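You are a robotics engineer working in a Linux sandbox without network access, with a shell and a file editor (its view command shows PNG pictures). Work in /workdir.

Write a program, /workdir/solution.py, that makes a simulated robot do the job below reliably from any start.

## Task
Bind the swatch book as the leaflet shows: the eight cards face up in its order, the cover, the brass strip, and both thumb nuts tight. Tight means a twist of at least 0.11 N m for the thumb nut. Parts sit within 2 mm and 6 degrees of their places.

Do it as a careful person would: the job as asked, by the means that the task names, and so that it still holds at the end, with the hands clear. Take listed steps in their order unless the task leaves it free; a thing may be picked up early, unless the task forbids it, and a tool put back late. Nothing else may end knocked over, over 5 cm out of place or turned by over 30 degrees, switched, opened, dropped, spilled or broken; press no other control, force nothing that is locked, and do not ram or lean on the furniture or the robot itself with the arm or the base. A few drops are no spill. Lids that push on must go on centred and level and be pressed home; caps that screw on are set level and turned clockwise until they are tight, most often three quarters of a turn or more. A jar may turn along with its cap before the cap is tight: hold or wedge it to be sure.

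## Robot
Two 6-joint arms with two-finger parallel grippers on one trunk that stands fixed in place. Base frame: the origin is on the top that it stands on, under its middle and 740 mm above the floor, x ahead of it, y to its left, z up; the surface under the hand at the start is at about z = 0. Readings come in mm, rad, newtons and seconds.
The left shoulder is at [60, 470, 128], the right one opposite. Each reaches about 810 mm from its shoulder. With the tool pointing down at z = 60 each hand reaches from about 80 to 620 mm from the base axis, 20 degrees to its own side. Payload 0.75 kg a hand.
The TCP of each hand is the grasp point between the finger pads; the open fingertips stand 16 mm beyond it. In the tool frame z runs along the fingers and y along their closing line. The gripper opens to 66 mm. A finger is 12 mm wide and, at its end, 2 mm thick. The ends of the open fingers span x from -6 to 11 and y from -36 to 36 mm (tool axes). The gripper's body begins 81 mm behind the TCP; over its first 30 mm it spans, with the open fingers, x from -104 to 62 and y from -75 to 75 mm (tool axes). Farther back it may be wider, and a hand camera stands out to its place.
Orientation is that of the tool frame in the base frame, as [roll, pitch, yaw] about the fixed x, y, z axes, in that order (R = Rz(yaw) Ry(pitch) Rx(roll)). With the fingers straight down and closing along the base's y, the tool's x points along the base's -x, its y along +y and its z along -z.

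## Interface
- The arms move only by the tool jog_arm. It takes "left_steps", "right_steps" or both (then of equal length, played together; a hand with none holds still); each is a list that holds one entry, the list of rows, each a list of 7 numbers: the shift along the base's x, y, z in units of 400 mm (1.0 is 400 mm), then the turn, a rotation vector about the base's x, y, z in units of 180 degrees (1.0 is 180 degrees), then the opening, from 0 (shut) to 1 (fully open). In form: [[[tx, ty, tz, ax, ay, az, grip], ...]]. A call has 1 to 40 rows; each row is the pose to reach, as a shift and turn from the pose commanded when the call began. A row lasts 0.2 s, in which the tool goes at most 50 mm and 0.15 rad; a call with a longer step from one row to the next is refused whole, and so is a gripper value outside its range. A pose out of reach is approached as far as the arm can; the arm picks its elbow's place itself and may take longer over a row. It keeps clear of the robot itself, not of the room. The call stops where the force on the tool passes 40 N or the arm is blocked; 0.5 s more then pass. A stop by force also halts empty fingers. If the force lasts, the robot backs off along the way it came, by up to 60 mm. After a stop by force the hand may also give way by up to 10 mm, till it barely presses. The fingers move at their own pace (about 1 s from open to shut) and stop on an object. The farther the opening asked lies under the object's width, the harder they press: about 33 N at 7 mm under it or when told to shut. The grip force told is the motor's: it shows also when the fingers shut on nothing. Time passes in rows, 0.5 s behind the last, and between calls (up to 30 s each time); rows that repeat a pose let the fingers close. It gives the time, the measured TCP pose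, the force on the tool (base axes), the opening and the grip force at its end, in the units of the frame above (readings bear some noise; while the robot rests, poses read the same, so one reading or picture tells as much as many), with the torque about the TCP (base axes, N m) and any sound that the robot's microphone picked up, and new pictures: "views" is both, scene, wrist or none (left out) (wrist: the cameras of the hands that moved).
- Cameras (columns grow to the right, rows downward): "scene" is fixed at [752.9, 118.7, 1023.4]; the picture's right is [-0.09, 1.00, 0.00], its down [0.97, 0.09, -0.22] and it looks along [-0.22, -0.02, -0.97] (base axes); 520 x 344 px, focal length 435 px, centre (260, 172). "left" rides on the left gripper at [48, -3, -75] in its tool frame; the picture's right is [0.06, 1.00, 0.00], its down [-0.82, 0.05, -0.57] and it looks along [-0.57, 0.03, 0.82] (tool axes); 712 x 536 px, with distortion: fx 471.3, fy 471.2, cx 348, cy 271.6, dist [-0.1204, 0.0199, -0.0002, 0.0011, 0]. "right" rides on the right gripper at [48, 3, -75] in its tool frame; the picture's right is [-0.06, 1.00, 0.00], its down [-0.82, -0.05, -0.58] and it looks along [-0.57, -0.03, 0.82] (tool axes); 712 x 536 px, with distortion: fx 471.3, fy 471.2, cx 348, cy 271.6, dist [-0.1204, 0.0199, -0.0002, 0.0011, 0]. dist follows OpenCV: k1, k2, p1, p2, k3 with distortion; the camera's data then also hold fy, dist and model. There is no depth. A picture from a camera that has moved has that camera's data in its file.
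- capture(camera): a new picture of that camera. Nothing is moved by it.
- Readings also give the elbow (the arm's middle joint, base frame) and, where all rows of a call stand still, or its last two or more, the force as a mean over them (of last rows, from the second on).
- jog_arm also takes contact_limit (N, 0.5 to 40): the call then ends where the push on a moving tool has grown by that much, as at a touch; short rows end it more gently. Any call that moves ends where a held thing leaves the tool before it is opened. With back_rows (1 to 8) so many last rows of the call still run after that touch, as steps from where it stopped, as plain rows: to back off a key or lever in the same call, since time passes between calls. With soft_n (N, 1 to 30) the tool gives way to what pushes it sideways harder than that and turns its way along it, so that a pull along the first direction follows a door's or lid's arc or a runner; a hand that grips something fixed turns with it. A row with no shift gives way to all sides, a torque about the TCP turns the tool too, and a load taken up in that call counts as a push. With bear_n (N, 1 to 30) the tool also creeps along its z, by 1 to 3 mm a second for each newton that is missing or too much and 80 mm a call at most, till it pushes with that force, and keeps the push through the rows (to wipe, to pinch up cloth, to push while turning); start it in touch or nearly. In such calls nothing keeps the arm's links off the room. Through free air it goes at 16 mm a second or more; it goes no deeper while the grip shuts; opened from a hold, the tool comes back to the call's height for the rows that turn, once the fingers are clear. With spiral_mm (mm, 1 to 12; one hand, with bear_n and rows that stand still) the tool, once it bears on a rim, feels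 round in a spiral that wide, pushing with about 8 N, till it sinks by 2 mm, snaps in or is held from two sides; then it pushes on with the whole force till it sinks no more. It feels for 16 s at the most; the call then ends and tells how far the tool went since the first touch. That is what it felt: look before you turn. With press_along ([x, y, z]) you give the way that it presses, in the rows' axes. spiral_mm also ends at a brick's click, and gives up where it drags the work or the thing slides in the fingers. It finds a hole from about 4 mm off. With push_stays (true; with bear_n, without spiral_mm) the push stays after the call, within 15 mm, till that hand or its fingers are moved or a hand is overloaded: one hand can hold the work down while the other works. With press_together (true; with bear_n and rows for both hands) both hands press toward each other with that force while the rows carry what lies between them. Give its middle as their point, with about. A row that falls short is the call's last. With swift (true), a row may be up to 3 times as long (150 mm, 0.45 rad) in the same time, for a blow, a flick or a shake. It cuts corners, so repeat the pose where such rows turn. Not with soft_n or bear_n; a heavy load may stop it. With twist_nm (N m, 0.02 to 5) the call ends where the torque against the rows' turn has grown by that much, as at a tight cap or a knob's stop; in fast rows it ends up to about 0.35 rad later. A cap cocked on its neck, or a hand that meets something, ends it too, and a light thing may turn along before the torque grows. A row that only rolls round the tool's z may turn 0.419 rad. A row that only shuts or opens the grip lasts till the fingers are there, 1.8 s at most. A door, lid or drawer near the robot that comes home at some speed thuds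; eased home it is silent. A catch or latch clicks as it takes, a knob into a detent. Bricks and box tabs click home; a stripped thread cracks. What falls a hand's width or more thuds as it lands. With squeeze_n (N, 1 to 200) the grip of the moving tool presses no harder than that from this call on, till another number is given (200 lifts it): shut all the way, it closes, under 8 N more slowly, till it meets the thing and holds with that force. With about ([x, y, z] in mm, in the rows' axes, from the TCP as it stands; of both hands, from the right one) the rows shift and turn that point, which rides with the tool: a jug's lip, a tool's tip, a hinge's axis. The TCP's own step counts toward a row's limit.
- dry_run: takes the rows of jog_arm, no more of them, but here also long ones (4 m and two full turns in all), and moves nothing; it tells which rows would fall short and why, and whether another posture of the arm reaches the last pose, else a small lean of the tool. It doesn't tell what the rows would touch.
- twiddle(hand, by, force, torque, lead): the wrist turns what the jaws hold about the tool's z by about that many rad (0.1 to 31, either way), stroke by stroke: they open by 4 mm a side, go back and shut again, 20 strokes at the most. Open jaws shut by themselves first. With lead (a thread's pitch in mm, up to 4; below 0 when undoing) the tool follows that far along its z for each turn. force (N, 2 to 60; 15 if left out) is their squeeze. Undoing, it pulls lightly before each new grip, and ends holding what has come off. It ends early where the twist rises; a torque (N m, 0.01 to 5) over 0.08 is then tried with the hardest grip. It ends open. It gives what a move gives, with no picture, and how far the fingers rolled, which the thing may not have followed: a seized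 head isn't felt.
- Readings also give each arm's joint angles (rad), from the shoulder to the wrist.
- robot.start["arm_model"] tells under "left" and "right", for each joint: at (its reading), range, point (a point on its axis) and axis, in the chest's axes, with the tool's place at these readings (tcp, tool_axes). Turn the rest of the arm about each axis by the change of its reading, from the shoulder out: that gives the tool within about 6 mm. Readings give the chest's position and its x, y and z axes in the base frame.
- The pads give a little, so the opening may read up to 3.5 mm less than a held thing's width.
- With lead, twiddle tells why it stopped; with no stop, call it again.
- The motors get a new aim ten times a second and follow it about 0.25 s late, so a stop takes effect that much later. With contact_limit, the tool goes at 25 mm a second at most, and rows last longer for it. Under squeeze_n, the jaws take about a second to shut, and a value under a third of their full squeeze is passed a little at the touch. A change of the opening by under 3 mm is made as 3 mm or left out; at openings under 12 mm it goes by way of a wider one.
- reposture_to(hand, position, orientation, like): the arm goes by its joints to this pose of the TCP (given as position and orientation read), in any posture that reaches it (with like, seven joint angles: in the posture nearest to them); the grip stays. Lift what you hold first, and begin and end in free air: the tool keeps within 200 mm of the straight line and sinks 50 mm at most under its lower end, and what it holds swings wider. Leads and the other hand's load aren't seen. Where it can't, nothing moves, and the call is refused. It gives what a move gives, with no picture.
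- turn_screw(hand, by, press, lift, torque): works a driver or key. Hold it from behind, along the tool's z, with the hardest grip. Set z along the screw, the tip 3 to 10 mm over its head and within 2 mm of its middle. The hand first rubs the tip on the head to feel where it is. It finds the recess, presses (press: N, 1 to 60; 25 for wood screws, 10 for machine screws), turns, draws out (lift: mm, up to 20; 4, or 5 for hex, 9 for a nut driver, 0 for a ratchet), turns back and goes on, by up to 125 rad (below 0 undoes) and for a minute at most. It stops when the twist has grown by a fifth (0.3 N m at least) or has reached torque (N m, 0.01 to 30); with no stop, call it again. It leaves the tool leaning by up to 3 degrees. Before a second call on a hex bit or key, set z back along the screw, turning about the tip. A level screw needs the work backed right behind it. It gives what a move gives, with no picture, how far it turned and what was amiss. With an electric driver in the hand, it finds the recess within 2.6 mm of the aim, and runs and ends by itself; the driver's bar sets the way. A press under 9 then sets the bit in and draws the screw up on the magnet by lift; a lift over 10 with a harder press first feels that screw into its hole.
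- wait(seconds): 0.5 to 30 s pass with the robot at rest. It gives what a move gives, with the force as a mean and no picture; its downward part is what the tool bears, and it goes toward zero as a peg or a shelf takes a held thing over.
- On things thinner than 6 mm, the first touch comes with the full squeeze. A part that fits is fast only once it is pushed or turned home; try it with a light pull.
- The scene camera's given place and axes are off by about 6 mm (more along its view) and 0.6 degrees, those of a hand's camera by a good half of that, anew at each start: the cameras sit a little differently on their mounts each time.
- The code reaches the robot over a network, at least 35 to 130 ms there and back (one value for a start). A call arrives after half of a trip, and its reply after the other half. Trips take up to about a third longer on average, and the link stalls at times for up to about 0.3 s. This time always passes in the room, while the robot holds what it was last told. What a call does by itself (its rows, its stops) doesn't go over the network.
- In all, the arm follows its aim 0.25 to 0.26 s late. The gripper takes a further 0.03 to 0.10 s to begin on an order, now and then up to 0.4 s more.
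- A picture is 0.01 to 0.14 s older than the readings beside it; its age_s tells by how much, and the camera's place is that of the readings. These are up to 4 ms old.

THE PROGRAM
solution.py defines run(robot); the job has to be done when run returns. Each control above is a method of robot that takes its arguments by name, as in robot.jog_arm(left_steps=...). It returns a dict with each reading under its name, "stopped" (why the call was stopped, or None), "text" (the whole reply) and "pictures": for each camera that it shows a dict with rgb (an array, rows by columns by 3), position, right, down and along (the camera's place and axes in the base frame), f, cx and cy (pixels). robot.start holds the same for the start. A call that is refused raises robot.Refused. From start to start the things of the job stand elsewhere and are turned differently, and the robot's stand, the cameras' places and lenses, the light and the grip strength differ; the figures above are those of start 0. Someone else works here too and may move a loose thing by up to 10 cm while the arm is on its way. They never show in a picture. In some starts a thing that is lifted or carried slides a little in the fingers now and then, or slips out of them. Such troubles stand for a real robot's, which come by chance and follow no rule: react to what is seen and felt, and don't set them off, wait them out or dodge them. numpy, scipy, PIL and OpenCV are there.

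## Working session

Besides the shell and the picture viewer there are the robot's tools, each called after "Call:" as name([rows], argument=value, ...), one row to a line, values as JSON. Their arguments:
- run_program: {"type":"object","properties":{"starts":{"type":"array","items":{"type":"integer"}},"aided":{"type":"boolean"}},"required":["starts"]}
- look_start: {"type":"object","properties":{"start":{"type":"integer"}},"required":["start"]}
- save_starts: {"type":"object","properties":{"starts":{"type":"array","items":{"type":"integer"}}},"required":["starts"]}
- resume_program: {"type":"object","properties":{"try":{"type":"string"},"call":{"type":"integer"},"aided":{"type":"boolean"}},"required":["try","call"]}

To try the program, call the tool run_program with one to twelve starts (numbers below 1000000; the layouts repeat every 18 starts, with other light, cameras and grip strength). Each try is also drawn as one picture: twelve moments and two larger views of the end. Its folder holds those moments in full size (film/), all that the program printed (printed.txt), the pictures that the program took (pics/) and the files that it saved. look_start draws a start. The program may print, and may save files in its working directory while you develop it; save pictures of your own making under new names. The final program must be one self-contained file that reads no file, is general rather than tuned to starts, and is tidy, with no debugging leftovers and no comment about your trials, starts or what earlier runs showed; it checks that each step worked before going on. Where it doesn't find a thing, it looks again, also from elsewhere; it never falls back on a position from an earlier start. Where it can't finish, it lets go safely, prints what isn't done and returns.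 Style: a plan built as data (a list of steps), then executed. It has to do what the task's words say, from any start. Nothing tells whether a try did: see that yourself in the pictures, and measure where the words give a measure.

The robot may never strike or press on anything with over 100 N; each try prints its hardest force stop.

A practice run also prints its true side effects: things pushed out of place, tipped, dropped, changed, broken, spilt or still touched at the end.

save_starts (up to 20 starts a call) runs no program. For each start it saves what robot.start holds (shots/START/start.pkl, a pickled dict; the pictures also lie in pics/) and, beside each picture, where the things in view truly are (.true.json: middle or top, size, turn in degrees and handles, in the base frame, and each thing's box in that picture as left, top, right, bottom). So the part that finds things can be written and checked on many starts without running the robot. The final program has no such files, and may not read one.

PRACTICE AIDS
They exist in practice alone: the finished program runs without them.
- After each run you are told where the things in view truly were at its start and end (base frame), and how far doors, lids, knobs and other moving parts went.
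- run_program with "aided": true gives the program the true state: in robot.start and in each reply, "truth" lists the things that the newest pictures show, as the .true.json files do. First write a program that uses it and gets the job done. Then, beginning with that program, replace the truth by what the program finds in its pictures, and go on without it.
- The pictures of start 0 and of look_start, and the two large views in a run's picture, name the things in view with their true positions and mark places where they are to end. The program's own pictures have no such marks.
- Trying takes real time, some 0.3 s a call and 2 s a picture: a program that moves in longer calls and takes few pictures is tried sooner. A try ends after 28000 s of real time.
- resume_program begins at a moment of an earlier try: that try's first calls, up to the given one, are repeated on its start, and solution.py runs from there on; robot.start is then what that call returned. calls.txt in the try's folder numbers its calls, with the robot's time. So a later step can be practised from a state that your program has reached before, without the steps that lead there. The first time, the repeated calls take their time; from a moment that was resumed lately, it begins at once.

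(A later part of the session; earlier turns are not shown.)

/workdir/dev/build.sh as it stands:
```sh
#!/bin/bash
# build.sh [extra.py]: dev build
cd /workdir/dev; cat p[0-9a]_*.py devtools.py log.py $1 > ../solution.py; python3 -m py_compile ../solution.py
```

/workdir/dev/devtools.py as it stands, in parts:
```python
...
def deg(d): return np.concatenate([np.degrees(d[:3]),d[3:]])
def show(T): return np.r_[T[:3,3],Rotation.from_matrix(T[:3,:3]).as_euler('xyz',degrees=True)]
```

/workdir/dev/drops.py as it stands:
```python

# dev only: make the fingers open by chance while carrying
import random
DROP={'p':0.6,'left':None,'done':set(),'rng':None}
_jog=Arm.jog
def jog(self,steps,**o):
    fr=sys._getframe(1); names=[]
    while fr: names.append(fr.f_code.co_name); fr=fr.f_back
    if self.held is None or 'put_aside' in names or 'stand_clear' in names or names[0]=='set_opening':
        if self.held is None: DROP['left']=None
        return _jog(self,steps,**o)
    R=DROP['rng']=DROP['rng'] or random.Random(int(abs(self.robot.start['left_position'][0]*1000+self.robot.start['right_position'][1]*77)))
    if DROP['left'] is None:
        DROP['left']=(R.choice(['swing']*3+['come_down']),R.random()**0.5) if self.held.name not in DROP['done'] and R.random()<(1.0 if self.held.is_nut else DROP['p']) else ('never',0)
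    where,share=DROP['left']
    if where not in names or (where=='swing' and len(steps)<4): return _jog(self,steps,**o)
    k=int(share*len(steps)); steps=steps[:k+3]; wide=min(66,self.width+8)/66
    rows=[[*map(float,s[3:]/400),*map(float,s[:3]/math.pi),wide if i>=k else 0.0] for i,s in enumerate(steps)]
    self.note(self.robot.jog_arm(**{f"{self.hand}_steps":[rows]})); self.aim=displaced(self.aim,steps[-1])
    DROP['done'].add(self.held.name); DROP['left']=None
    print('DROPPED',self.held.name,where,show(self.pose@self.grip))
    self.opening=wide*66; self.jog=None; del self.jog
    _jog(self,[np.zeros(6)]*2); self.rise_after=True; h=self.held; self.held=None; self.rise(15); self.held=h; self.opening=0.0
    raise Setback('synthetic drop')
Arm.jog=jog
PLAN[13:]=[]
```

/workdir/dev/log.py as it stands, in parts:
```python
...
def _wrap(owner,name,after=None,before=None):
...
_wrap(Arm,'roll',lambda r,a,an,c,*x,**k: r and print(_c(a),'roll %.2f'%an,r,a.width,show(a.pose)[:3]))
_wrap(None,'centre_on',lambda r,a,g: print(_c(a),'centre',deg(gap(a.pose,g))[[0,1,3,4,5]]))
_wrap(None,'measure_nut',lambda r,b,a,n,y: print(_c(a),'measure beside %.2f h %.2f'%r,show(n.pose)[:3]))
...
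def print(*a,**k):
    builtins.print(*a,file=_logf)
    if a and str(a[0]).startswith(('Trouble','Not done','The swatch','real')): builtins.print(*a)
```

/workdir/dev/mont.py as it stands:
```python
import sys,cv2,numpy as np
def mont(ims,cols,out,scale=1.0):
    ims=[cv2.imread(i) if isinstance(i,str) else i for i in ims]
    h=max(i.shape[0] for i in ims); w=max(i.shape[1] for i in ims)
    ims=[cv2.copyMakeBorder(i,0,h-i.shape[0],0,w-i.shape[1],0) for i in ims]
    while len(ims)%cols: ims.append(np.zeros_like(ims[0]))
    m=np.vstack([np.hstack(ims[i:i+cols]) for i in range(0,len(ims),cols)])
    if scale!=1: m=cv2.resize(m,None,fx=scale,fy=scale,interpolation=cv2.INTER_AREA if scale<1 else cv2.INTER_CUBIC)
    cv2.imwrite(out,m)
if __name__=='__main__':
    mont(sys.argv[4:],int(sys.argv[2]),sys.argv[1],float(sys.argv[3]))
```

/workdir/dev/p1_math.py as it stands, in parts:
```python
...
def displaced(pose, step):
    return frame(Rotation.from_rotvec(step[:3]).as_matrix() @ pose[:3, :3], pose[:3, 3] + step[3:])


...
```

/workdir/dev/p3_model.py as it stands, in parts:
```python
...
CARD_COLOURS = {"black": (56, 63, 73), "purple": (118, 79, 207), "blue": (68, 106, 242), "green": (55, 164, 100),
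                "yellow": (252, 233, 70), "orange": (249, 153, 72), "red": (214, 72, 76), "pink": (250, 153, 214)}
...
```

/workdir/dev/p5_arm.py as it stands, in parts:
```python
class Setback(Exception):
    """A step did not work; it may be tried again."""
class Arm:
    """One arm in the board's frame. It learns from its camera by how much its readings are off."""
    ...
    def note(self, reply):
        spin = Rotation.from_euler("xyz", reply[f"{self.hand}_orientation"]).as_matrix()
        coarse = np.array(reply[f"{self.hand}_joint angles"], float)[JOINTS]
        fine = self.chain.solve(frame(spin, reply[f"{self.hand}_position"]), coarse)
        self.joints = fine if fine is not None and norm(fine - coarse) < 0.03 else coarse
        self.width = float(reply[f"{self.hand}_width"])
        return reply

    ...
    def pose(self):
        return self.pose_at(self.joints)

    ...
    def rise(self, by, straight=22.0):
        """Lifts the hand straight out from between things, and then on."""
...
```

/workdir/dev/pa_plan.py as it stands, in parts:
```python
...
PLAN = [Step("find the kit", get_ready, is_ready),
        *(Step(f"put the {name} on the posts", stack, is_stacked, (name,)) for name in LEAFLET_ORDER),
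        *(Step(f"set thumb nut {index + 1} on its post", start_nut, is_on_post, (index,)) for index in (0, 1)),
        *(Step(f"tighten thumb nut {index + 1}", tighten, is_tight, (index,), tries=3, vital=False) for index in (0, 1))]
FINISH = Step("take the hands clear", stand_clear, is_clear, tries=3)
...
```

```bash
cd /workdir/dev; python3 - <<'EOF'
def sub(f,a,b,n=1):
    s=open(f).read(); assert s.count(a)==1,(f,a,s.count(a)); open(f,'w').write(s.replace(a,b))
sub('pa_plan.py','tries=3, vital=False','tries=5, vital=False')
sub('log.py',"_wrap(None,'centre_on',","_wrap(None,'roll_freely',before=lambda a,an,c: an==1.2 and print('     miss',deg(c/.85)[[0,1,3,4,5]]))\n_wrap(None,'centre_on',")
open('drops.py','w').write('''
# dev only: make the fingers open by chance while carrying
import random
DROP={'p':0.5,'left':None,'done':[],'rng':None,'salt':1}
_jog=Arm.jog
def jog(self,steps,**o):
    fr=sys._getframe(1); names=[]
    while fr: names.append(fr.f_code.co_name); fr=fr.f_back
    if self.held is None or 'put_aside' in names or 'stand_clear' in names or names[0]=='set_opening':
        if self.held is None: DROP['left']=None
        return _jog(self,steps,**o)
    R=DROP['rng']=DROP['rng'] or random.Random(DROP['salt']+int(abs(self.robot.start['left_position'][0]*1000+self.robot.start['right_position'][1]*77)))
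    if DROP['left'] is None:
        card=self.held.name in CARD_COLOURS; n=DROP['done'].count(self.held.name)
        DROP['left']=[R.choice(['swing']*3+['come_down']*2+['sink']*2),R.random()**0.4,R.randrange(4)] if R.random()<((DROP['p'],0,0) if card else (1,.4,0))[n] else ['never',0,0]
    where,share,skip=DROP['left']
    if where not in names or (where=='swing' and len(steps)<4): return _jog(self,steps,**o)
    if where!='swing' and skip: DROP['left'][2]-=1; return _jog(self,steps,**o)
    k=int(share*len(steps)); steps=steps[:k+3]; wide=min(66,self.width+8)/66
    rows=[[*map(float,s[3:]/400),*map(float,s[:3]/math.pi),wide if i>=k else 0.0] for i,s in enumerate(steps)]
    self.note(self.robot.jog_arm(**{f"{self.hand}_steps":[rows]})); self.aim=displaced(self.aim,steps[-1])
    DROP['done'].append(self.held.name); DROP['left']=None
    print('DROPPED',self.held.name,where,show(self.pose@self.grip))
    self.opening=wide*66
    _jog(self,[np.zeros(6)]*2); h=self.held; self.held=None; self.rise(30); self.held=h; self.opening=0.0
    raise Setback('synthetic drop')
Arm.jog=jog
PLAN[13:]=[]
''')
EOF
./build.sh drops.py
```

```text
(no output)
```

Call:
run_program(starts=[12,14,21,23], aided=true)

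```text
start 12: the program ran to its end; ended at 2848 s after 1663 calls; force stops 8, the hardest at 44 N; side effects: swatch strip is still touched; swatch nut is still touched; picture: runs/034_start12/film.png
truly, at the start (base frame, mm): black swatch card middle [380.0, -88.0, 18.0], turned 0.0 degrees; purple swatch card middle [540.0, 375.0, 18.0], turned 180.0 degrees; blue swatch card middle [380.0, -175.0, 18.0], turned 180.0 degrees; green swatch card middle [540.0, 288.0, 18.0], turned 0.0 degrees; yellow swatch card middle [540.0, -175.0, 18.0], turned 180.0 degrees; orange swatch card middle [380.0, 375.0, 18.0], turned 180.0 degrees; red swatch card middle [380.0, 288.0, 18.0], turned 0.0 degrees; pink swatch card middle [540.0, -88.0, 18.0], turned 180.0 degrees; swatch book cover middle [495.0, 100.0, 19.0], turned 90.0 degrees; brass strip middle [568.0, 100.0, 19.0], turned 90.0 degrees; thumb nut middle [626.0, -33.0, 9.0], turned -103.0 degrees; thumb nut middle [344.0, 234.0, 16.0], turned 37.0 degrees; swatch book leaflet middle [177.0, 116.0, 133.0], turned 93.0 degrees; swatch book back middle [385.0, 100.0, 32.0], turned 90.0 degrees; swatch work board middle [460.0, 100.0, 9.0], turned 90.0 degrees
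truly, at the end (base frame, mm): black swatch card middle [436.0, 219.0, 23.0], turned 116.0 degrees; purple swatch card middle [436.0, 220.0, 26.0], turned 116.0 degrees; blue swatch card middle [437.0, 220.0, 28.0], turned 116.0 degrees; green swatch card middle [437.0, 220.0, 31.0], turned 116.0 degrees; yellow swatch card middle [437.0, 220.0, 33.0], turned 117.0 degrees; orange swatch card middle [425.0, 221.0, 11.0], turned 103.0 degrees; red swatch card middle [437.0, 220.0, 35.0], turned 117.0 degrees; pink swatch card middle [437.0, 220.0, 38.0], turned 117.0 degrees; swatch book cover middle [437.0, 220.0, 41.0], turned 117.0 degrees; brass strip middle [422.0, 212.0, 46.0], turned 117.0 degrees; thumb nut middle [626.0, -33.0, 9.0], turned -103.0 degrees; thumb nut middle [440.0, 177.0, 63.0], turned -180.0 degrees; swatch book back middle [437.0, 220.0, 37.0], turned 117.0 degrees; swatch work board middle [438.0, 122.0, 9.0], turned 90.0 degrees; swatch book leaflet middle [177.0, 116.0, 133.0], turned 93.0 degrees
 'put the strip on the posts': synthetic drop
Trouble with 'put the strip on the posts': synthetic drop
Trouble with 'put the strip on the posts': it does not pass its check
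Trouble with 'set thumb nut 1 on its post': synthetic drop
Trouble with 'set thumb nut 1 on its post': synthetic drop
solution.py:1973: UserWarning: Gimbal lock detected. Setting third angle to zero since it is not possible to uniquely determine all angles.
  if after: after(r,*a,**k)
Trouble with 'set thumb nut 1 on its post': the first thumb nut does not go onto the posts
Trouble with 'set thumb nut 1 on its post': the left arm was stopped: stopped in row 4 (left hand): the force on the tool passed its limit at 41 N (the readings are from after the stop); the commanded pose is now the measured one
Trouble with 'set thumb nut 1 on its post': the left arm was stopped: stopped in row 4 (left hand): the force on the tool passed its limit at 42 N (the readings are from after the stop); the commanded pose is now the measured one
Trouble with 'set thumb nut 1 on its post': the left arm was stopped: stopped in row 5 (left hand): the force on the tool passed its limit at 42 N (the readings are from after the stop); the commanded pose is now the measured one
Trouble with 'set thumb nut 1 on its post': the left arm was stopped: stopped in row 6 (left hand): the force on the tool passed its limit at 42 N (the readings are from after the stop); the commanded pose is now the measured one
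Trouble with 'set thumb nut 1 on its post': the left arm was stopped: stopped in row 4 (left hand): the force on the tool passed its limit at 44 N (the readings are from after the stop); the commanded pose is now the measured one
Trouble with 'take the hands clear': the left arm was stopped: stopped in row 4 (left hand): the force on the tool passed its limit at 42 N (the readings are from after the stop); the commanded pose is now the measured one
Trouble with 'take the hands clear': the left arm was stopped: stopped in row 4 (left hand): the force on the tool passed its limit at 43 N (the readings are from after the stop); the commanded pose is now the measured one
Trouble with 'take the hands clear': the left arm was stopped: stopped in row 4 (left hand): the force on the tool passed its limit at 42 N (the readings are from after the stop); the commanded pose is now the measured one
Not done: set thumb nut 1 on its post; set thumb nut 2 on its post; take the hands clear
real 4226.816742897034 cpu 173.526277543

start 14: the program ran to its end; ended at 995 s after 464 calls; force stops 0; side effects: none; picture: runs/034_start14/film.png
truly, at the start (base frame, mm): black swatch card middle [380.0, -88.0, 18.0], turned 0.0 degrees; purple swatch card middle [540.0, 375.0, 18.0], turned 180.0 degrees; blue swatch card middle [380.0, -175.0, 18.0], turned 180.0 degrees; green swatch card middle [540.0, 288.0, 18.0], turned 0.0 degrees; yellow swatch card middle [540.0, -175.0, 18.0], turned 180.0 degrees; orange swatch card middle [380.0, 375.0, 18.0], turned 180.0 degrees; red swatch card middle [380.0, 288.0, 18.0], turned 0.0 degrees; pink swatch card middle [540.0, -88.0, 18.0], turned 180.0 degrees; swatch book cover middle [495.0, 100.0, 19.0],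 turned 90.0 degrees; brass strip middle [568.0, 100.0, 19.0], turned 90.0 degrees; thumb nut middle [557.0, 209.0, 16.0], turned 167.0 degrees; thumb nut middle [320.0, -4.0, 16.0], turned -176.0 degrees; swatch book back middle [385.0, 100.0, 32.0], turned 90.0 degrees; swatch book leaflet middle [180.0, 152.0, 133.0], turned 92.0 degrees; swatch work board middle [460.0, 100.0, 9.0], turned 90.0 degrees
truly, at the end (base frame, mm): black swatch card middle [386.0, 99.0, 18.0], turned 89.0 degrees; purple swatch card middle [403.0, 100.0, 21.0], turned 92.0 degrees; blue swatch card middle [380.0, -175.0, 18.0], turned 180.0 degrees; green swatch card middle [540.0, 288.0, 18.0], turned 0.0 degrees; yellow swatch card middle [540.0, -175.0, 18.0], turned 180.0 degrees; orange swatch card middle [380.0, 375.0, 18.0], turned 180.0 degrees; red swatch card middle [380.0, 288.0, 18.0], turned 0.0 degrees; pink swatch card middle [540.0, -88.0, 18.0], turned 180.0 degrees; swatch book cover middle [495.0, 100.0, 19.0], turned 90.0 degrees; brass strip middle [568.0, 100.0, 19.0], turned 90.0 degrees; thumb nut middle [557.0, 209.0, 16.0], turned 167.0 degrees; thumb nut middle [320.0, -4.0, 16.0], turned -176.0 degrees; swatch book leaflet middle [180.0, 152.0, 133.0], turned 92.0 degrees; swatch book back middle [385.0, 100.0, 32.0], turned 90.0 degrees; swatch work board middle [460.0, 100.0, 9.0], turned 90.0 degrees
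Trouble with 'put the black on the posts': synthetic drop
Trouble with 'put the purple on the posts': synthetic drop
Trouble with 'put the purple on the posts': the purple is not to be found where a hand can get at it
Trouble with 'put the purple on the posts': the purple is not to be found where a hand can get at it
Trouble with 'put the purple on the posts': the purple is not to be found where a hand can get at it
Trouble with 'put the purple on the posts': the purple is not to be found where a hand can get at it
Trouble with 'put the purple on the posts': the purple is not to be found where a hand can get at it
Trouble with 'put the purple on the posts': the purple is not to be found where a hand can get at it
Trouble with 'put the purple on the posts': the purple is not to be found where a hand can get at it
Not done: put the purple on the posts; put the blue on the posts; put the green on the posts; put the yellow on the posts; put the orange on the posts; put the red on the posts; put the pink on the posts; put the cover on the posts; put the strip on the posts; set thumb nut 1 on its post; set thumb nut 2 on its post
real 635.2227959632874 cpu 87.182202205

start 21: the program ran to its end; ended at 1815 s after 1056 calls; force stops 0; side effects: none; picture: runs/034_start21/film.png
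truly, at the start (base frame, mm): black swatch card middle [380.0, -138.0, 18.0], turned 0.0 degrees; purple swatch card middle [540.0, 325.0, 18.0], turned 180.0 degrees; blue swatch card middle [380.0, -225.0, 18.0], turned 180.0 degrees; green swatch card middle [540.0, 238.0, 18.0], turned 0.0 degrees; yellow swatch card middle [540.0, -225.0, 18.0], turned 180.0 degrees; orange swatch card middle [380.0, 325.0, 18.0], turned 180.0 degrees; red swatch card middle [380.0, 238.0, 18.0], turned 0.0 degrees; pink swatch card middle [540.0, -138.0, 18.0], turned 180.0 degrees; swatch book cover middle [495.0, 50.0, 19.0], turned 90.0 degrees; brass strip middle [568.0, 50.0, 19.0], turned 90.0 degrees; thumb nut middle [469.0, -79.0, 16.0], turned 73.0 degrees; thumb nut middle [475.0, 173.0, 16.0], turned 144.0 degrees; swatch book leaflet middle [180.0, 9.0, 133.0], turned 87.0 degrees; swatch book back middle [385.0, 50.0, 32.0], turned 90.0 degrees; swatch work board middle [460.0, 50.0, 9.0], turned 90.0 degrees
truly, at the end (base frame, mm): purple swatch card middle [384.0, 49.0, 21.0], turned 91.0 degrees; green swatch card middle [384.0, 49.0, 25.0], turned 91.0 degrees; yellow swatch card middle [385.0, 49.0, 28.0], turned 91.0 degrees; orange swatch card middle [385.0, 49.0, 30.0], turned 90.0 degrees; red swatch card middle [384.0, 50.0, 33.0], turned 91.0 degrees; pink swatch card middle [385.0, 49.0, 35.0], turned 91.0 degrees; swatch book cover middle [385.0, 49.0, 38.0], turned 91.0 degrees; brass strip middle [367.0, 49.0, 42.0], turned 91.0 degrees; thumb nut middle [367.0, 9.0, 56.0], turned -10.0 degrees; thumb nut middle [366.0, 89.0, 56.0], turned 105.0 degrees
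Trouble with 'put the blue on the posts': synthetic drop
Trouble with 'put the pink on the posts': synthetic drop
Trouble with 'put the cover on the posts': synthetic drop
Trouble with 'put the cover on the posts': synthetic drop
Trouble with 'put the strip on the posts': synthetic drop
Trouble with 'set thumb nut 1 on its post': synthetic drop
Trouble with 'set thumb nut 1 on its post': synthetic drop
Trouble with 'set thumb nut 2 on its post': synthetic drop
The swatch book is bound.
real 1643.9358355998993 cpu 80.166390907

start 23: the program ran to its end; ended at 2723 s after 1476 calls; force stops 0; side effects: none; picture: runs/034_start23/film.png
truly, at the start (base frame, mm): black swatch card middle [380.0, -138.0, 18.0], turned 0.0 degrees; purple swatch card middle [540.0, 325.0, 18.0], turned 180.0 degrees; blue swatch card middle [380.0, -225.0, 18.0], turned 180.0 degrees; green swatch card middle [540.0, 238.0, 18.0], turned 0.0 degrees; yellow swatch card middle [540.0, -225.0, 18.0], turned 180.0 degrees; orange swatch card middle [380.0, 325.0, 18.0], turned 180.0 degrees; red swatch card middle [380.0, 238.0, 18.0], turned 0.0 degrees; pink swatch card middle [540.0, -138.0, 18.0], turned 180.0 degrees; swatch book cover middle [495.0, 50.0, 19.0], turned 90.0 degrees; brass strip middle [568.0, 50.0, 19.0], turned 90.0 degrees; thumb nut middle [350.0, 159.0, 16.0], turned -111.0 degrees; thumb nut middle [505.0, -73.0, 16.0], turned -165.0 degrees; swatch book leaflet middle [174.0, 22.0, 133.0], turned 88.0 degrees; swatch book back middle [385.0, 50.0, 32.0], turned 90.0 degrees; swatch work board middle [460.0, 50.0, 9.0], turned 90.0 degrees
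truly, at the end (base frame, mm): black swatch card middle [386.0, 49.0, 18.0], turned 90.0 degrees; purple swatch card middle [386.0, 50.0, 21.0], turned 90.0 degrees; blue swatch card middle [386.0, 49.0, 23.0], turned 90.0 degrees; yellow swatch card middle [386.0, 49.0, 28.0], turned 90.0 degrees; orange swatch card middle [385.0, 49.0, 30.0], turned 90.0 degrees; red swatch card middle [385.0, 49.0, 33.0], turned 90.0 degrees; swatch book cover middle [385.0, 50.0, 38.0], turned 90.0 degrees; brass strip middle [368.0, 50.0, 42.0], turned 89.0 degrees; thumb nut middle [367.0, 9.0, 56.0], turned -127.0 degrees; thumb nut middle [368.0, 89.0, 56.0], turned 119.0 degrees
Trouble with 'put the purple on the posts': synthetic drop
Trouble with 'put the blue on the posts': synthetic drop
Trouble with 'put the orange on the posts': synthetic drop
Trouble with 'put the pink on the posts': synthetic drop
Trouble with 'put the cover on the posts': synthetic drop
Trouble with 'put the cover on the posts': the left arm was stopped: stopped in row 3 (left hand): the held thing left the tool; the commanded pose is now the measured one
Trouble with 'put the cover on the posts': synthetic drop
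Trouble with 'put the strip on the posts': synthetic drop
Trouble with 'put the strip on the posts': synthetic drop
Trouble with 'set thumb nut 1 on its post': synthetic drop
Trouble with 'set thumb nut 1 on its post': the first thumb nut is not to be found where a hand can get at it
Trouble with 'set thumb nut 2 on its post': synthetic drop
Trouble with 'set thumb nut 2 on its post': synthetic drop
The swatch book is bound.
real 2609.013261079788 cpu 174.337030297
```

```bash
cd /workdir/runs; grep -E "DROPPED|^==|LOCATE|Trouble|PICK FAILED|poked|STOP|CHECKPOINT|grip " 034_start14/log.txt | cut -c1-170 | sed -n '1,42p'
```

```text
CHECKPOINT 0 0s find the kit t2
CHECKPOINT 25 61s put the black on the posts t38
== black S right c5.8 lean-20 off-43 from [ -80.  -188.    19.4    0.     0.     0. ] 
[40 91s] grip 53.6 10.6
DROPPED black swing [ -67.04 -125.66   62.26   -2.09    5.59   23.71]
Trouble with 'put the black on the posts': synthetic drop
CHECKPOINT 46 102s before recover
[47 106s] grip 0.0 17.4
== black S right c5.2 lean-25 off-26 from [ -68.77 -143.68   16.27    0.      4.03   18.  ] 
  LOCATE black True [ -69.96 -143.6    16.36    0.15    4.2    17.2 ] top 4 [([-67.0, -137.0, 15.0], 17.0, 4)]
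  LOCATE black True [ -69.63 -143.53   16.27    0.46    4.22   17.19] top 4 [([-67.0, -137.0, 15.0], 17.0, 4)]
[70 153s] grip 53.5 10.4
CHECKPOINT 96 191s put the purple on the posts t135
== purple S left c0.0 lean-0 off-0 from [ 80.  275.   19.4   0.    0.  180. ] 
[115 228s] grip 53.3 10.7
DROPPED purple come_down [-76.65  -1.77  63.18   0.04   0.    90.08]
Trouble with 'put the purple on the posts': synthetic drop
CHECKPOINT 126 247s before recover
[127 251s] grip 0.0 2.4
== purple D left c0.0 lean-7 off-0 from [-76.12   0.29  25.57  12.    -0.68  90.14] via [-76.12   0.29 -12.03  12.    -0.68  90.14]
  LOCATE purple True [-77.25  -1.73  41.18  47.64  -0.04  90.04] top 48 [([-75.0, 5.0, 40.0], 90.0, 48)]
== purple R left c20.8 lean-0 off20 from [-77.25  -1.73  41.18  47.64  -0.04  90.04] via [ 80.  275.   19.4   0.    0.  180. ]
  LOCATE purple True [-77.4   -1.86  41.12  47.76  -0.17  89.98] top 48 [([-75.0, 5.0, 40.0], 90.0, 48)]
  LOCATE purple True [-77.4   -1.88  41.17  47.8   -0.12  89.98] top 48 [([-75.0, 5.0, 40.0], 90.0, 48)]
[159 310s] grip 1.8 12.8
[162 315s] PICK FAILED purple
  LOCATE purple False [-77.4   -1.88  41.17  47.8   -0.12  89.98] top 48 [([-69.0, 5.0, 43.0], 91.0, 123)]
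== purple R left c20.9 lean-0 off20 from [-77.4   -1.88  41.17  47.8   -0.12  89.98] via [ 80.  275.   19.4   0.    0.    0. ]
  LOCATE purple False [-77.4   -1.88  41.17  47.8   -0.12  89.98] top 48 [([-54.0, 7.0, 21.0], 92.0, 180)]
Trouble with 'put the purple on the posts': the purple is not to be found where a hand can get at it
CHECKPOINT 203 407s before recover
Trouble with 'put the purple on the posts': the purple is not to be found where a hand can get at it
CHECKPOINT 246 503s before recover
Trouble with 'put the purple on the posts': the purple is not to be found where a hand can get at it
CHECKPOINT 289 600s before recover
Trouble with 'put the purple on the posts': the purple is not to be found where a hand can get at it
CHECKPOINT 332 697s before recover
Trouble with 'put the purple on the posts': the purple is not to be found where a hand can get at it
CHECKPOINT 375 794s before recover
Trouble with 'put the purple on the posts': the purple is not to be found where a hand can get at it
CHECKPOINT 418 890s before recover
Trouble with 'put the purple on the posts': the purple is not to be found where a hand can get at it
```

```bash
cd /workdir/runs; grep -E "DROPPED|^==|LOCATE|Trouble|PICK FAILED|poked|STOP|CHECKPOINT.*put|grip " 034_start12/log.txt | cut -c1-165 | sed -n '1,100p'
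```

```text
CHECKPOINT 25 61s put the black on the posts t37
== black S right c6.1 lean-25 off-26 from [ -80.  -188.    19.4    0.     0.     0. ] 
[41 89s] grip 53.4 9.5
CHECKPOINT 87 157s put the purple on the posts t123
== purple S left c0.0 lean-0 off-0 from [ 80.  275.   19.4   0.    0.  180. ] 
[108 195s] grip 53.4 9.9
DROPPED purple come_down [-71.5    3.86  76.18  -0.29   0.06  89.98]
Trouble with 'put the purple on the posts': synthetic drop
[119 216s] grip 0.0 0.0
== purple R left c12.1 lean-0 off-0 from [-69.14   6.13  39.25  39.47   0.    90.  ] via [ 80.  275.   19.4   0.    0.  180. ]
  LOCATE purple True [-69.8    5.48  38.63  39.92  -0.09  89.94] top 40 [([-77.0, 19.0, 38.0], 90.0, 40)]
  LOCATE purple True [-69.6    5.54  39.01  40.74  -0.15  89.94] top 41 [([-77.0, 19.0, 38.0], 90.0, 40)]
[146 268s] grip 53.1 10.1
== purple S left c0.0 lean-0 off-0 from [ 80.55 275.52  18.8    0.46   0.03 179.99] 
[178 319s] grip 53.4 10.1
CHECKPOINT 205 353s put the blue on the posts t274
== blue S right c3.2 lean25 off-26 from [ -80.  -275.    19.4    0.     0.   180. ] 
[225 391s] grip 53.4 9.5
DROPPED blue come_down [-71.39  -1.95  82.79  -0.2   -0.16  90.28]
Trouble with 'put the blue on the posts': synthetic drop
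[236 416s] grip 0.0 13.1
== blue D left c0.0 lean-4 off-0 from [-76.02   0.64  36.94   8.29   0.45  90.54] via [-76.02   0.64   1.74   8.29   0.45  90.54]
  LOCATE blue True [-77.86   0.04  41.87  40.95  -0.21  90.46] top 41 [([-86.0, 13.0, 41.0], 90.0, 41)]
== blue D left c0.0 lean-19 off0 from [-77.86   0.04  41.87  40.95  -0.21  90.46] via [-77.86   0.04   6.67  40.95  -0.21  90.46]
  LOCATE blue True [-77.79  -0.16  41.47  40.94  -0.13  90.43] top 41 [([-86.0, 13.0, 41.0], 90.0, 41)]
[254 458s] grip 0.3 0.1
[272 486s] poked [-75.42   0.48  24.2   -0.     0.    90.39]
CHECKPOINT 273 486s put the green on the posts t361
== green S left c0.4 lean-0 off0 from [ 80.  188.   19.4   0.    0.    0. ] 
[287 508s] grip 53.4 10.5
CHECKPOINT 313 542s put the yellow on the posts t411
== yellow R right c7.3 lean-5 off0 from [  82.  -275.    19.4   -0.     0.   180. ] via [ -80.  -275.    19.4    0.     0.   180. ]
[338 589s] grip 53.4 9.8
== yellow S right c3.1 lean25 off-26 from [ -81.16 -275.36   19.4     0.14   -0.04  179.83] 
[369 639s] grip 53.4 9.8
CHECKPOINT 395 676s put the orange on the posts t516
== orange S left c0.0 lean-0 off-0 from [-80.  275.   19.4   0.    0.  180. ] 
[415 715s] grip 53.4 10.4
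DROPPED orange come_down [-79.61  -2.48  71.75   0.05   0.28  90.33]
Trouble with 'put the orange on the posts': synthetic drop
[427 742s] grip 0.0 8.8
== orange R left c10.5 lean-0 off24 from [-74.2   -1.15  46.45  31.13   0.    90.  ] via [ 80.  275.   19.4   0.    0.  180. ]
  LOCATE orange True [-76.7   -0.58  43.9   27.98  -0.07  89.97] top 28 [([-84.0, 13.0, 43.0], 90.0, 26)]
  LOCATE orange True [-76.89  -0.78  43.67  27.11   0.    90.03] top 27 [([-84.0, 13.0, 43.0], 90.0, 26)]
[455 802s] grip 0.0 1.7
[458 808s] PICK FAILED orange
  LOCATE orange True [-95.33   2.89  35.45   5.69  -0.41  90.39] top 6 [([-103.0, 16.0, 34.0], 91.0, 6)]
== orange S left c3.3 lean-0 off-0 from [-95.33   2.89  35.45   5.69  -0.41  90.39] 
  LOCATE orange True [-95.44   2.27  34.89   6.77  -0.09  90.56] top 7 [([-103.0, 16.0, 34.0], 91.0, 6)]
  LOCATE orange True [-95.44   2.18  34.67   6.97   0.04  90.49] top 7 [([-103.0, 16.0, 34.0], 91.0, 6)]
[473 830s] grip 53.4 9.8
CHECKPOINT 507 873s put the red on the posts t711
== red S left c0.4 lean-0 off0 from [-80.  188.   19.4   0.    0.    0. ] 
== red S left c0.4 lean-0 off0 from [-99.03 189.56  18.92   0.13  -0.16   0.7 ] 
[525 902s] grip 53.4 10.1
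DROPPED red sink [-75.82  -0.53  59.14  -0.32   0.12  90.74]
Trouble with 'put the red on the posts': synthetic drop
[554 949s] grip 0.0 4.8
== red S left c3.2 lean-0 off-0 from [-56.79  -4.69  33.8   -0.     0.    90.  ] 
  LOCATE red True [-57.67  -4.33  34.23   6.34   0.39  89.72] top 6 [([-65.0, 10.0, 34.0], 91.0, 7)]
== red S left c0.6 lean-0 off-0 from [-57.67  -4.33  34.23   6.34   0.39  89.72] 
  LOCATE red True [-57.85  -4.35  34.35   6.99   0.27  89.66] top 7 [([-65.0, 10.0, 34.0], 91.0, 7)]
  LOCATE red True [-57.71  -4.37  34.54   6.92   0.17  89.73] top 7 [([-65.0, 10.0, 34.0], 91.0, 7)]
[587 1006s] grip 53.7 9.9
  STOP jog_arm stopped in row 1 (left hand): the held thing left the tool; the commanded pose is now the measured one
Trouble with 'put the red on the posts': the left arm was stopped: stopped in row 1 (left hand): the held thing left the tool; the commanded pose is now the measured
[635 1082s] grip 14.6 0.1
== red P left c16.8 lean3 off-74 from [-24.99  -0.17  22.6   23.33   0.    90.  ] via [-24.99  49.83  22.6   23.33   0.    90.  ]
  LOCATE red True [-25.67   0.84  22.45  25.83  -0.3   89.06] top 26 [([-33.0, 13.0, 22.0], 90.0, 26)]
[650 1131s] grip 0.2 0.1
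[673 1180s] poked [-24.34  42.55  23.02  23.71  -0.05  89.86]
  LOCATE red True [-24.94  56.38  14.27   8.57  -0.57  88.54] top 9 [([-32.0, 69.0, 14.0], 89.0, 8)]
== red S left c7.8 lean-0 off24 from [-24.94  56.38  14.27   8.57  -0.57  88.54] 
  LOCATE red True [-23.04  55.02  15.08   8.84   0.07  88.45] top 9 [([-32.0, 69.0, 14.0], 89.0, 8)]
  LOCATE red True [-21.46  54.57  15.33   8.6    0.03  88.66] top 9 [([-32.0, 69.0, 14.0], 89.0, 8)]
[690 1207s] PICK FAILED red
  LOCATE red True [-21.2   54.37  15.47   8.62  -0.04  88.75] top 9 [([-32.0, 69.0, 14.0], 89.0, 8)]
== red S left c6.3 lean-0 off24 from [-21.2   54.37  15.47   8.62  -0.04  88.75] 
  LOCATE red True [-24.51  56.2   14.84   8.73  -0.52  88.6 ] top 9 [([-32.0, 69.0, 14.0], 89.0, 8)]
  LOCATE red True [-24.28  56.62  14.46   8.47  -0.61  88.66] top 8 [([-32.0, 69.0, 14.0], 89.0, 8)]
[705 1231s] PICK FAILED red
  LOCATE red True [-23.28  57.86  14.45   8.84  -0.65  88.75] top 9 [([-32.0, 69.0, 14.0], 89.0, 8)]
== red P left c9.4 lean-5 off-75 from [-23.28  57.86  14.45   8.84  -0.65  88.75] via [-22.19 107.85  14.45   8.84  -0.65  88.75]
  LOCATE red True [-24.72  56.    14.56   9.27   0.06  88.55] top 9 [([-32.0, 69.0, 14.0], 89.0, 8)]
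[712 1257s] grip 0.6 0.1
[733 1300s] poked [-22.44  99.93  13.65   8.9   -0.55  88.72]
  LOCATE red True [-22.45 105.78  14.14   8.92  -0.    89.53] top 9 [([-31.0, 119.0, 14.0], 90.0, 8)]
== red R left c15.4 lean-0 off20 from [-22.45 105.78  14.14   8.92  -0.    89.53] via [ 80.  275.   19.4   0.    0.  180. ]
  LOCATE red True [-20.87 105.41  15.63   9.56  -0.04  89.67] top 10 [([-31.0, 119.0, 14.0], 90.0, 8)]
  LOCATE red True [-20.46 105.3   15.4    9.35   0.1   89.67] top 9 [([-31.0, 119.0, 14.0], 90.0, 8)]
[749 1324s] grip 53.4 10.0
== red S left c0.0 lean-0 off-0 from [  79.52  275.28   18.84    0.3     0.01 -179.73] 
[778 1368s] grip 53.4 10.1
  STOP jog_arm stopped in row 3 (left hand): the held thing left the tool; the commanded pose is now the measured one
Trouble with 'put the red on the posts': the left arm was stopped: stopped in row 3 (left hand): the held thing left the tool; the commanded pose is now the measured
[820 1421s] grip 20.9 3.6
== red S left c3.2 lean-0 off-0 from [-57.72 -12.74  33.8   -0.     0.    90.  ] 
  LOCATE red True [-59.29 -12.74  32.06   6.32   0.32  89.66] top 6 [([-66.0, 1.0, 32.0], 90.0, 7)]
== red S left c3.1 lean-0 off-0 from [-59.29 -12.74  32.06   6.32   0.32  89.66] 
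  LOCATE red True [-59.31 -12.79  32.04   7.09   0.33  89.58] top 7 [([-66.0, 1.0, 32.0], 90.0, 7)]
```

```bash
cd /workdir/runs; grep -B2 -E "CHECKPOINT.*put|CHECKPOINT.*set" 034_start12/log.txt | grep -E "off_posts|CHECK" | cut -c1-130; sed -n '/^\[254/,/CHECKPOINT 273/p' 034_start12/log.txt | cut -c1-130;  grep -E "DROPPED|^==|LOCATE|Trouble|PICK FAILED|poked|STOP|CHECKPOINT.*put|grip " 034_start12/log.txt | cut -c1-150 | sed -n '101,165p'
```

```text
CHECKPOINT 25 61s put the black on the posts t37
     off_posts 0.87 h 2.1 [-0.1   0.61  3.62  1.83  0.37 -0.28]
CHECKPOINT 87 157s put the purple on the posts t123
     off_posts 0.99 h 2.5 [ 0.67 -0.67  4.78  0.31 -0.02  0.18]
CHECKPOINT 205 353s put the blue on the posts t274
     off_posts 0.83 h 5.2 [-0.15  0.73  7.38  0.71  0.05  0.07]
CHECKPOINT 273 486s put the green on the posts t361
     off_posts 0.62 h 7.5 [ 0.08  0.37  9.65  0.43 -0.13 -0.3 ]
CHECKPOINT 313 542s put the yellow on the posts t411
     off_posts 0.47 h 10.9 [ 0.47 -0.04 12.85  1.29 -0.02  0.01]
CHECKPOINT 395 676s put the orange on the posts t516
     off_posts 0.94 h 15.5 [ 0.05  0.61 15.61  7.3   0.   -0.24]
CHECKPOINT 507 873s put the red on the posts t711
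     off_posts 1.34 h 18.0 [-0.64  1.01 17.95  7.19 -0.24 -0.03]
CHECKPOINT 876 1504s put the pink on the posts t1943
     off_posts 0.73 h 20.4 [ 0.14  0.22 20.25  7.44  0.22 -0.43]
CHECKPOINT 965 1663s put the cover on the posts t2112
     off_posts 0.71 h 21.1 [ 0.28 -0.56 23.09  6.25  0.09 -0.47]
CHECKPOINT 1124 1955s put the strip on the posts t2664
     off_posts 0.86 h 25.9 [ 0.36 17.33 29.89  3.09 -0.01  0.46]
CHECKPOINT 1295 2224s set thumb nut 1 on its post t3014
[254 458s] grip 0.3 0.1
[259 465s] come_down left [ 0.01 -0.   -0.55  0.26  0.07 -0.18]
[270 480s] sink left [ 0.03 -0.11 -0.54 -0.4  -0.7   0.12]
[272 486s] poked [-75.42   0.48  24.2   -0.     0.    90.39]
  o44 register r24 193 0.72 d [ 0.04 -0.   -0.06 -0.17 -0.04  0.02]
  o44 match blue r24 155 0.99 d [ 0.71  0.05  0.03 -0.32  0.27  0.18]
  o44 locate_posts r12 56 0.93 d [-0.   -0.   -0.04 -0.17 -0.46 -0.  ]
     back [-74.96   0.31  17.    -0.     0.    90.35]
     off_posts 0.83 h 5.2 [-0.15  0.73  7.38  0.71  0.05  0.07]
CHECKPOINT 273 486s put the green on the posts t361
  LOCATE red True [-59.18 -12.9   32.16   7.07   0.16  89.55] top 7 [([-66.0, 1.0, 32.0], 90.0, 7)]
[849 1471s] grip 53.4 9.6
CHECKPOINT 876 1504s put the pink on the posts t1943
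== pink R right c8.6 lean15 off13 from [  82.  -190.    19.4   -0.     0.   180. ] via [ -80.  -275.    19.4    0.     0.     0. ]
[898 1548s] grip 53.4 10.2
== pink S right c3.3 lean25 off-26 from [ -79.85 -275.51   19.3     0.47   -0.09    0.14] 
[932 1608s] grip 53.4 10.2
CHECKPOINT 965 1663s put the cover on the posts t2112
== cover S left c0.1 lean-0 off-0 from [39.  0. 21.  0.  0. 90.] 
[989 1711s] PICK FAILED cover
== cover S left c0.7 lean-0 off0 from [38.72  0.75 20.92  0.13 -0.1  90.42] 
[1005 1737s] PICK FAILED cover
== cover S left c4.0 lean25 off2 from [39.83  1.29 21.24  1.38 -0.13 90.11] 
[1022 1765s] grip 53.2 18.5
DROPPED cover swing [-51.33  -1.81  81.58  -0.42   0.02  90.22]
Trouble with 'put the cover on the posts': synthetic drop
[1029 1780s] grip 0.0 0.0
== cover R left c7.9 lean-0 off-0 from [-22.3   -2.63  31.01  19.51   2.01  84.71] via [ 80. 275.  21.   0.   0. 180.]
  LOCATE cover True [-25.61  -2.63  25.58  33.3    0.32  84.31] top 33 [([-33.0, 12.0, 26.0], 85.0, 33)]
== cover P left c25.4 lean-30 off75 from [-25.61  -2.63  25.58  33.3    0.32  84.31] via [-30.57 -52.39  25.58  33.3    0.32  84.31]
  LOCATE cover True [-25.    -2.06  27.39  33.58   0.62  84.33] top 34 [([-33.0, 12.0, 26.0], 85.0, 33)]
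[1049 1842s] grip 0.0 0.1
[1069 1882s] poked [-29.73 -44.85  26.19  33.34   0.36  84.31]
  LOCATE cover True [-19.04 -54.14  17.67   9.31   0.85  93.85] top 9 [([-27.0, -41.0, 15.0], 94.0, 8)]
== cover S left c8.0 lean-5 off-24 from [-19.04 -54.14  17.67   9.31   0.85  93.85] 
  LOCATE cover True [-19.08 -54.01  16.74   8.43  -0.04  94.1 ] top 8 [([-27.0, -41.0, 15.0], 94.0, 8)]
  LOCATE cover True [-18.98 -54.2   16.65   8.25  -0.1   94.08] top 8 [([-27.0, -41.0, 15.0], 94.0, 8)]
[1089 1911s] grip 53.1 19.2
CHECKPOINT 1124 1955s put the strip on the posts t2664
== strip S left c1.4 lean15 off13 from [110.  -2.  21.   0.   0.  90.] 
[1146 1993s] PICK FAILED strip
== strip S left c2.4 lean-15 off13 from [109.28  -1.64  18.66  -0.03  -2.38  90.49] 
[1164 2020s] grip 15.3 19.9
DROPPED strip come_down [-97.91  -2.69  72.69   0.27   0.11  89.65]
Trouble with 'put the strip on the posts': synthetic drop
[1176 2042s] grip 0.0 0.0
== strip R left c20.4 lean-0 off54 from [-146.39   -9.59   13.4     0.      0.     84.  ] via [ 80. 275.  21.   0.   0. 180.]
[1202 2086s] grip 15.3 17.8
DROPPED strip come_down [  80.18  274.79   31.34   -0.12    0.09 -179.78]
Trouble with 'put the strip on the posts': synthetic drop
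[1215 2110s] grip 0.0 1.9
== strip S left c0.0 lean-0 off0 from [ 80. 277.  21.   0.   0.   0.] 
[1235 2142s] grip 15.3 19.3
Trouble with 'put the strip on the posts': it does not pass its check
== first thumb nut S left c0.0 lean-0 off-2 from [-117.   133.5   22.4    0.     0.     0. ] 
[1309 2252s] grip 18.9 19.4
DROPPED first thumb nut sink [-95.13 -40.53  69.79  -0.36  -0.24 -15.38]
Trouble with 'set thumb nut 1 on its post': synthetic drop
[1341 2296s] grip 0.0 12.2
== first thumb nut R left c7.4 lean30 off-0 from [ -31.5 -160.5   22.4    0.     0.     0. ] via [  0.   60.   22.4   0.    0.  -60. ]
  LOCATE first thumb nut False [ -31.5 -160.5   22.4    0.     0.     0. ] top 0 [([181.0, -142.0, 9.0], -103.0, 42), ([-128.0, -106.0, 16.0], -61.0, 
== first thumb nut S left c3.6 lean-0 off2 from [-120.  -120.    22.4    0.     0.     0. ] 
[1383 2390s] grip 18.6 18.3
DROPPED first thumb nut swing [-99.86 -70.73  78.45   0.7   -0.22  47.96]
Trouble with 'set thumb nut 1 on its post': synthetic drop
[1390 2402s] grip 0.0 25.8
== first thumb nut R left c4.7 lean10 off-1 from [ -85.5 -111.    22.4    0.     0.     0. ] via [   0.    60.    22.4    0.     0.  -120. ]
[1424 2474s] grip 18.8 18.4
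  LOCATE first thumb nut True [   2.07   58.8    11.63  175.38  -13.3  -141.84] top 166 [([181.0, -142.0, 9.0], -103.0, 42), ([-3.0, 72.0, 18.0], -34.
== first thumb nut R left c41.1 lean50 off-1 from [   2.07   58.8    11.63  175.38  -13.3  -141.84] via [ -3.9   57.75  19.25  30.   -90.     0.  ]
  LOCATE first thumb nut True [   1.53   59.33   12.27  171.63  -11.53 -142.05] top 166 [([181.0, -142.0, 9.0], -103.0, 42), ([-3.0, 72.0, 18.0], -34.
== first thumb nut R left c40.3 lean50 off-1 from [   1.53   59.33   12.27  171.63  -11.53 -142.05] via [ -3.9   57.75  19.25  90.   -45.   -60.  ]
  LOCATE first thumb nut True [   1.25   59.19   12.42  172.46  -12.23 -141.95] top 166 [([181.0, -142.0, 9.0], -103.0, 42), ([-3.0, 72.0, 18.0], -34.
  LOCATE first thumb nut True [   1.25   59.12   12.15  172.04  -12.79 -141.87] top 165 [([181.0, -142.0, 9.0], -103.0, 42), ([-3.0, 72.0, 18.0], -34.
[1464 2547s] grip 19.0 17.9
```

```bash
cd /workdir/runs/034_start12; sed -n '/^DROPPED orange/,/CHECKPOINT 507/p' log.txt | cut -c1-140 | grep -v register
```

```text
DROPPED orange come_down [-79.61  -2.48  71.75   0.05   0.28  90.33]
Trouble with 'put the orange on the posts': synthetic drop
CHECKPOINT 426 737s before recover
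[427 742s] grip 0.0 8.8
survey [('orange', [-74.0, -1.0, 90.0]), ('red', [-80.0, 188.0, 0.0]), ('pink', [80.0, -188.0, 180.0]), ('cover', [35.0, 0.0, 90.0]), ('stri
  o69 match orange r24 42 0.58 d [ 9.93  0.03 -0.28 -0.01  1.14 -4.97]
== orange R left c10.5 lean-0 off24 from [-74.2   -1.15  46.45  31.13   0.    90.  ] via [ 80.  275.   19.4   0.    0.  180. ]
  o70 match orange r50 148 0.95 d [-3.15 -0.07  0.01  0.57  0.81 -3.48]
  LOCATE orange True [-76.7   -0.58  43.9   27.98  -0.07  89.97] top 28 [([-84.0, 13.0, 43.0], 90.0, 26)]
[448 790s] come_down left [ 0.11  0.18 -0.36  0.55 -0.51 -0.68]
  o71 match orange r50 152 0.94 d [-0.87  0.09  0.01 -0.21  0.07 -0.29]
  LOCATE orange True [-76.89  -0.78  43.67  27.11   0.    90.03] top 27 [([-84.0, 13.0, 43.0], 90.0, 26)]
[454 796s] sink left [ 0.33 -0.49 -0.22  0.8   0.96 -2.57]
[455 802s] grip 0.0 1.7
[458 808s] PICK FAILED orange
  o72 match orange r50 57 0.33 d [ 3.2   0.19  0.39 -2.87  7.3  -1.64]
  LOCATE orange True [-95.33   2.89  35.45   5.69  -0.41  90.39] top 6 [([-103.0, 16.0, 34.0], 91.0, 6)]
== orange S left c3.3 lean-0 off-0 from [-95.33   2.89  35.45   5.69  -0.41  90.39] 
  o73 match orange r50 114 0.97 d [ 1.09  0.34  0.13 -0.62  0.06 -0.57]
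  LOCATE orange True [-95.44   2.27  34.89   6.77  -0.09  90.56] top 7 [([-103.0, 16.0, 34.0], 91.0, 6)]
[467 822s] come_down left [-0.2   0.06  0.19 -0.02 -0.04 -1.43]
  o74 match orange r50 116 0.97 d [ 0.19  0.12 -0.08 -0.08 -0.03 -0.22]
  LOCATE orange True [-95.44   2.18  34.67   6.97   0.04  90.49] top 7 [([-103.0, 16.0, 34.0], 91.0, 6)]
[472 828s] sink left [-0.29  0.37 -0.02 -0.59 -0.41 -0.31]
[473 830s] grip 53.4 9.8
  o75 match orange r40 114 0.99 d [-0.12  0.02  0.19  0.06 -0.04 -0.43]
  o76 match orange r40 114 0.98 d [-0.06  0.09 -0.04 -0.05 -0.02 -0.14]
[482 844s] come_down left [-0.05 -0.16  0.09  0.56 -0.78  1.76]
  o77 match orange r40 113 0.98 d [ 0.08 -0.05  0.03  0.    0.    0.06]
     off_posts 0.88 h 40.3 [ 0.73  0.39 42.58  0.24 -0.1  -0.06]
[492 856s] come_down left [ 0.04  0.18  0.21  0.41 -0.23  1.68]
  o78 match orange r40 114 0.99 d [-0.1   0.02 -0.01  0.    0.01 -0.03]
     off_posts 0.52 h 40.1 [ 0.2   0.29 42.59 -0.27  0.06 -0.23]
[494 858s] sink left [ 0.17  0.39  0.22  0.26  0.18 -0.47]
[496 860s] sink left [0.15 0.46 0.19 0.46 0.29 0.06]
  o79 match orange r40 110 0.95 d [ 0.23 -0.05  0.02 -0.04 -0.02  0.05]
     off_posts 0.47 h 31.4 [-0.38  0.22 33.79 -0.23  0.11 -0.18]
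[503 868s] sink left [ 0.48  0.49  0.18  0.17  0.88 -2.3 ]
  o80 match orange r24 126 0.93 d [ 7.3  -0.01 -0.23  0.05  0.61  1.21]
  o80 locate_posts r12 4 0.09 d [-0.   -0.   -0.07 -0.04  0.03  0.  ]
     back [-75.74  -0.27  17.    -0.     0.    90.27]
     off_posts 0.94 h 15.5 [ 0.05  0.61 15.61  7.3   0.   -0.24]
CHECKPOINT 507 873s put the red on the posts t711
```

```bash
cd /workdir/runs/034_start12; python3 ../../dev/mont.py /tmp/m.png 3 0.62 o068.jpg o071.jpg o072.jpg o074.jpg o078.jpg o080.jpg
```

```text
(no output)
```

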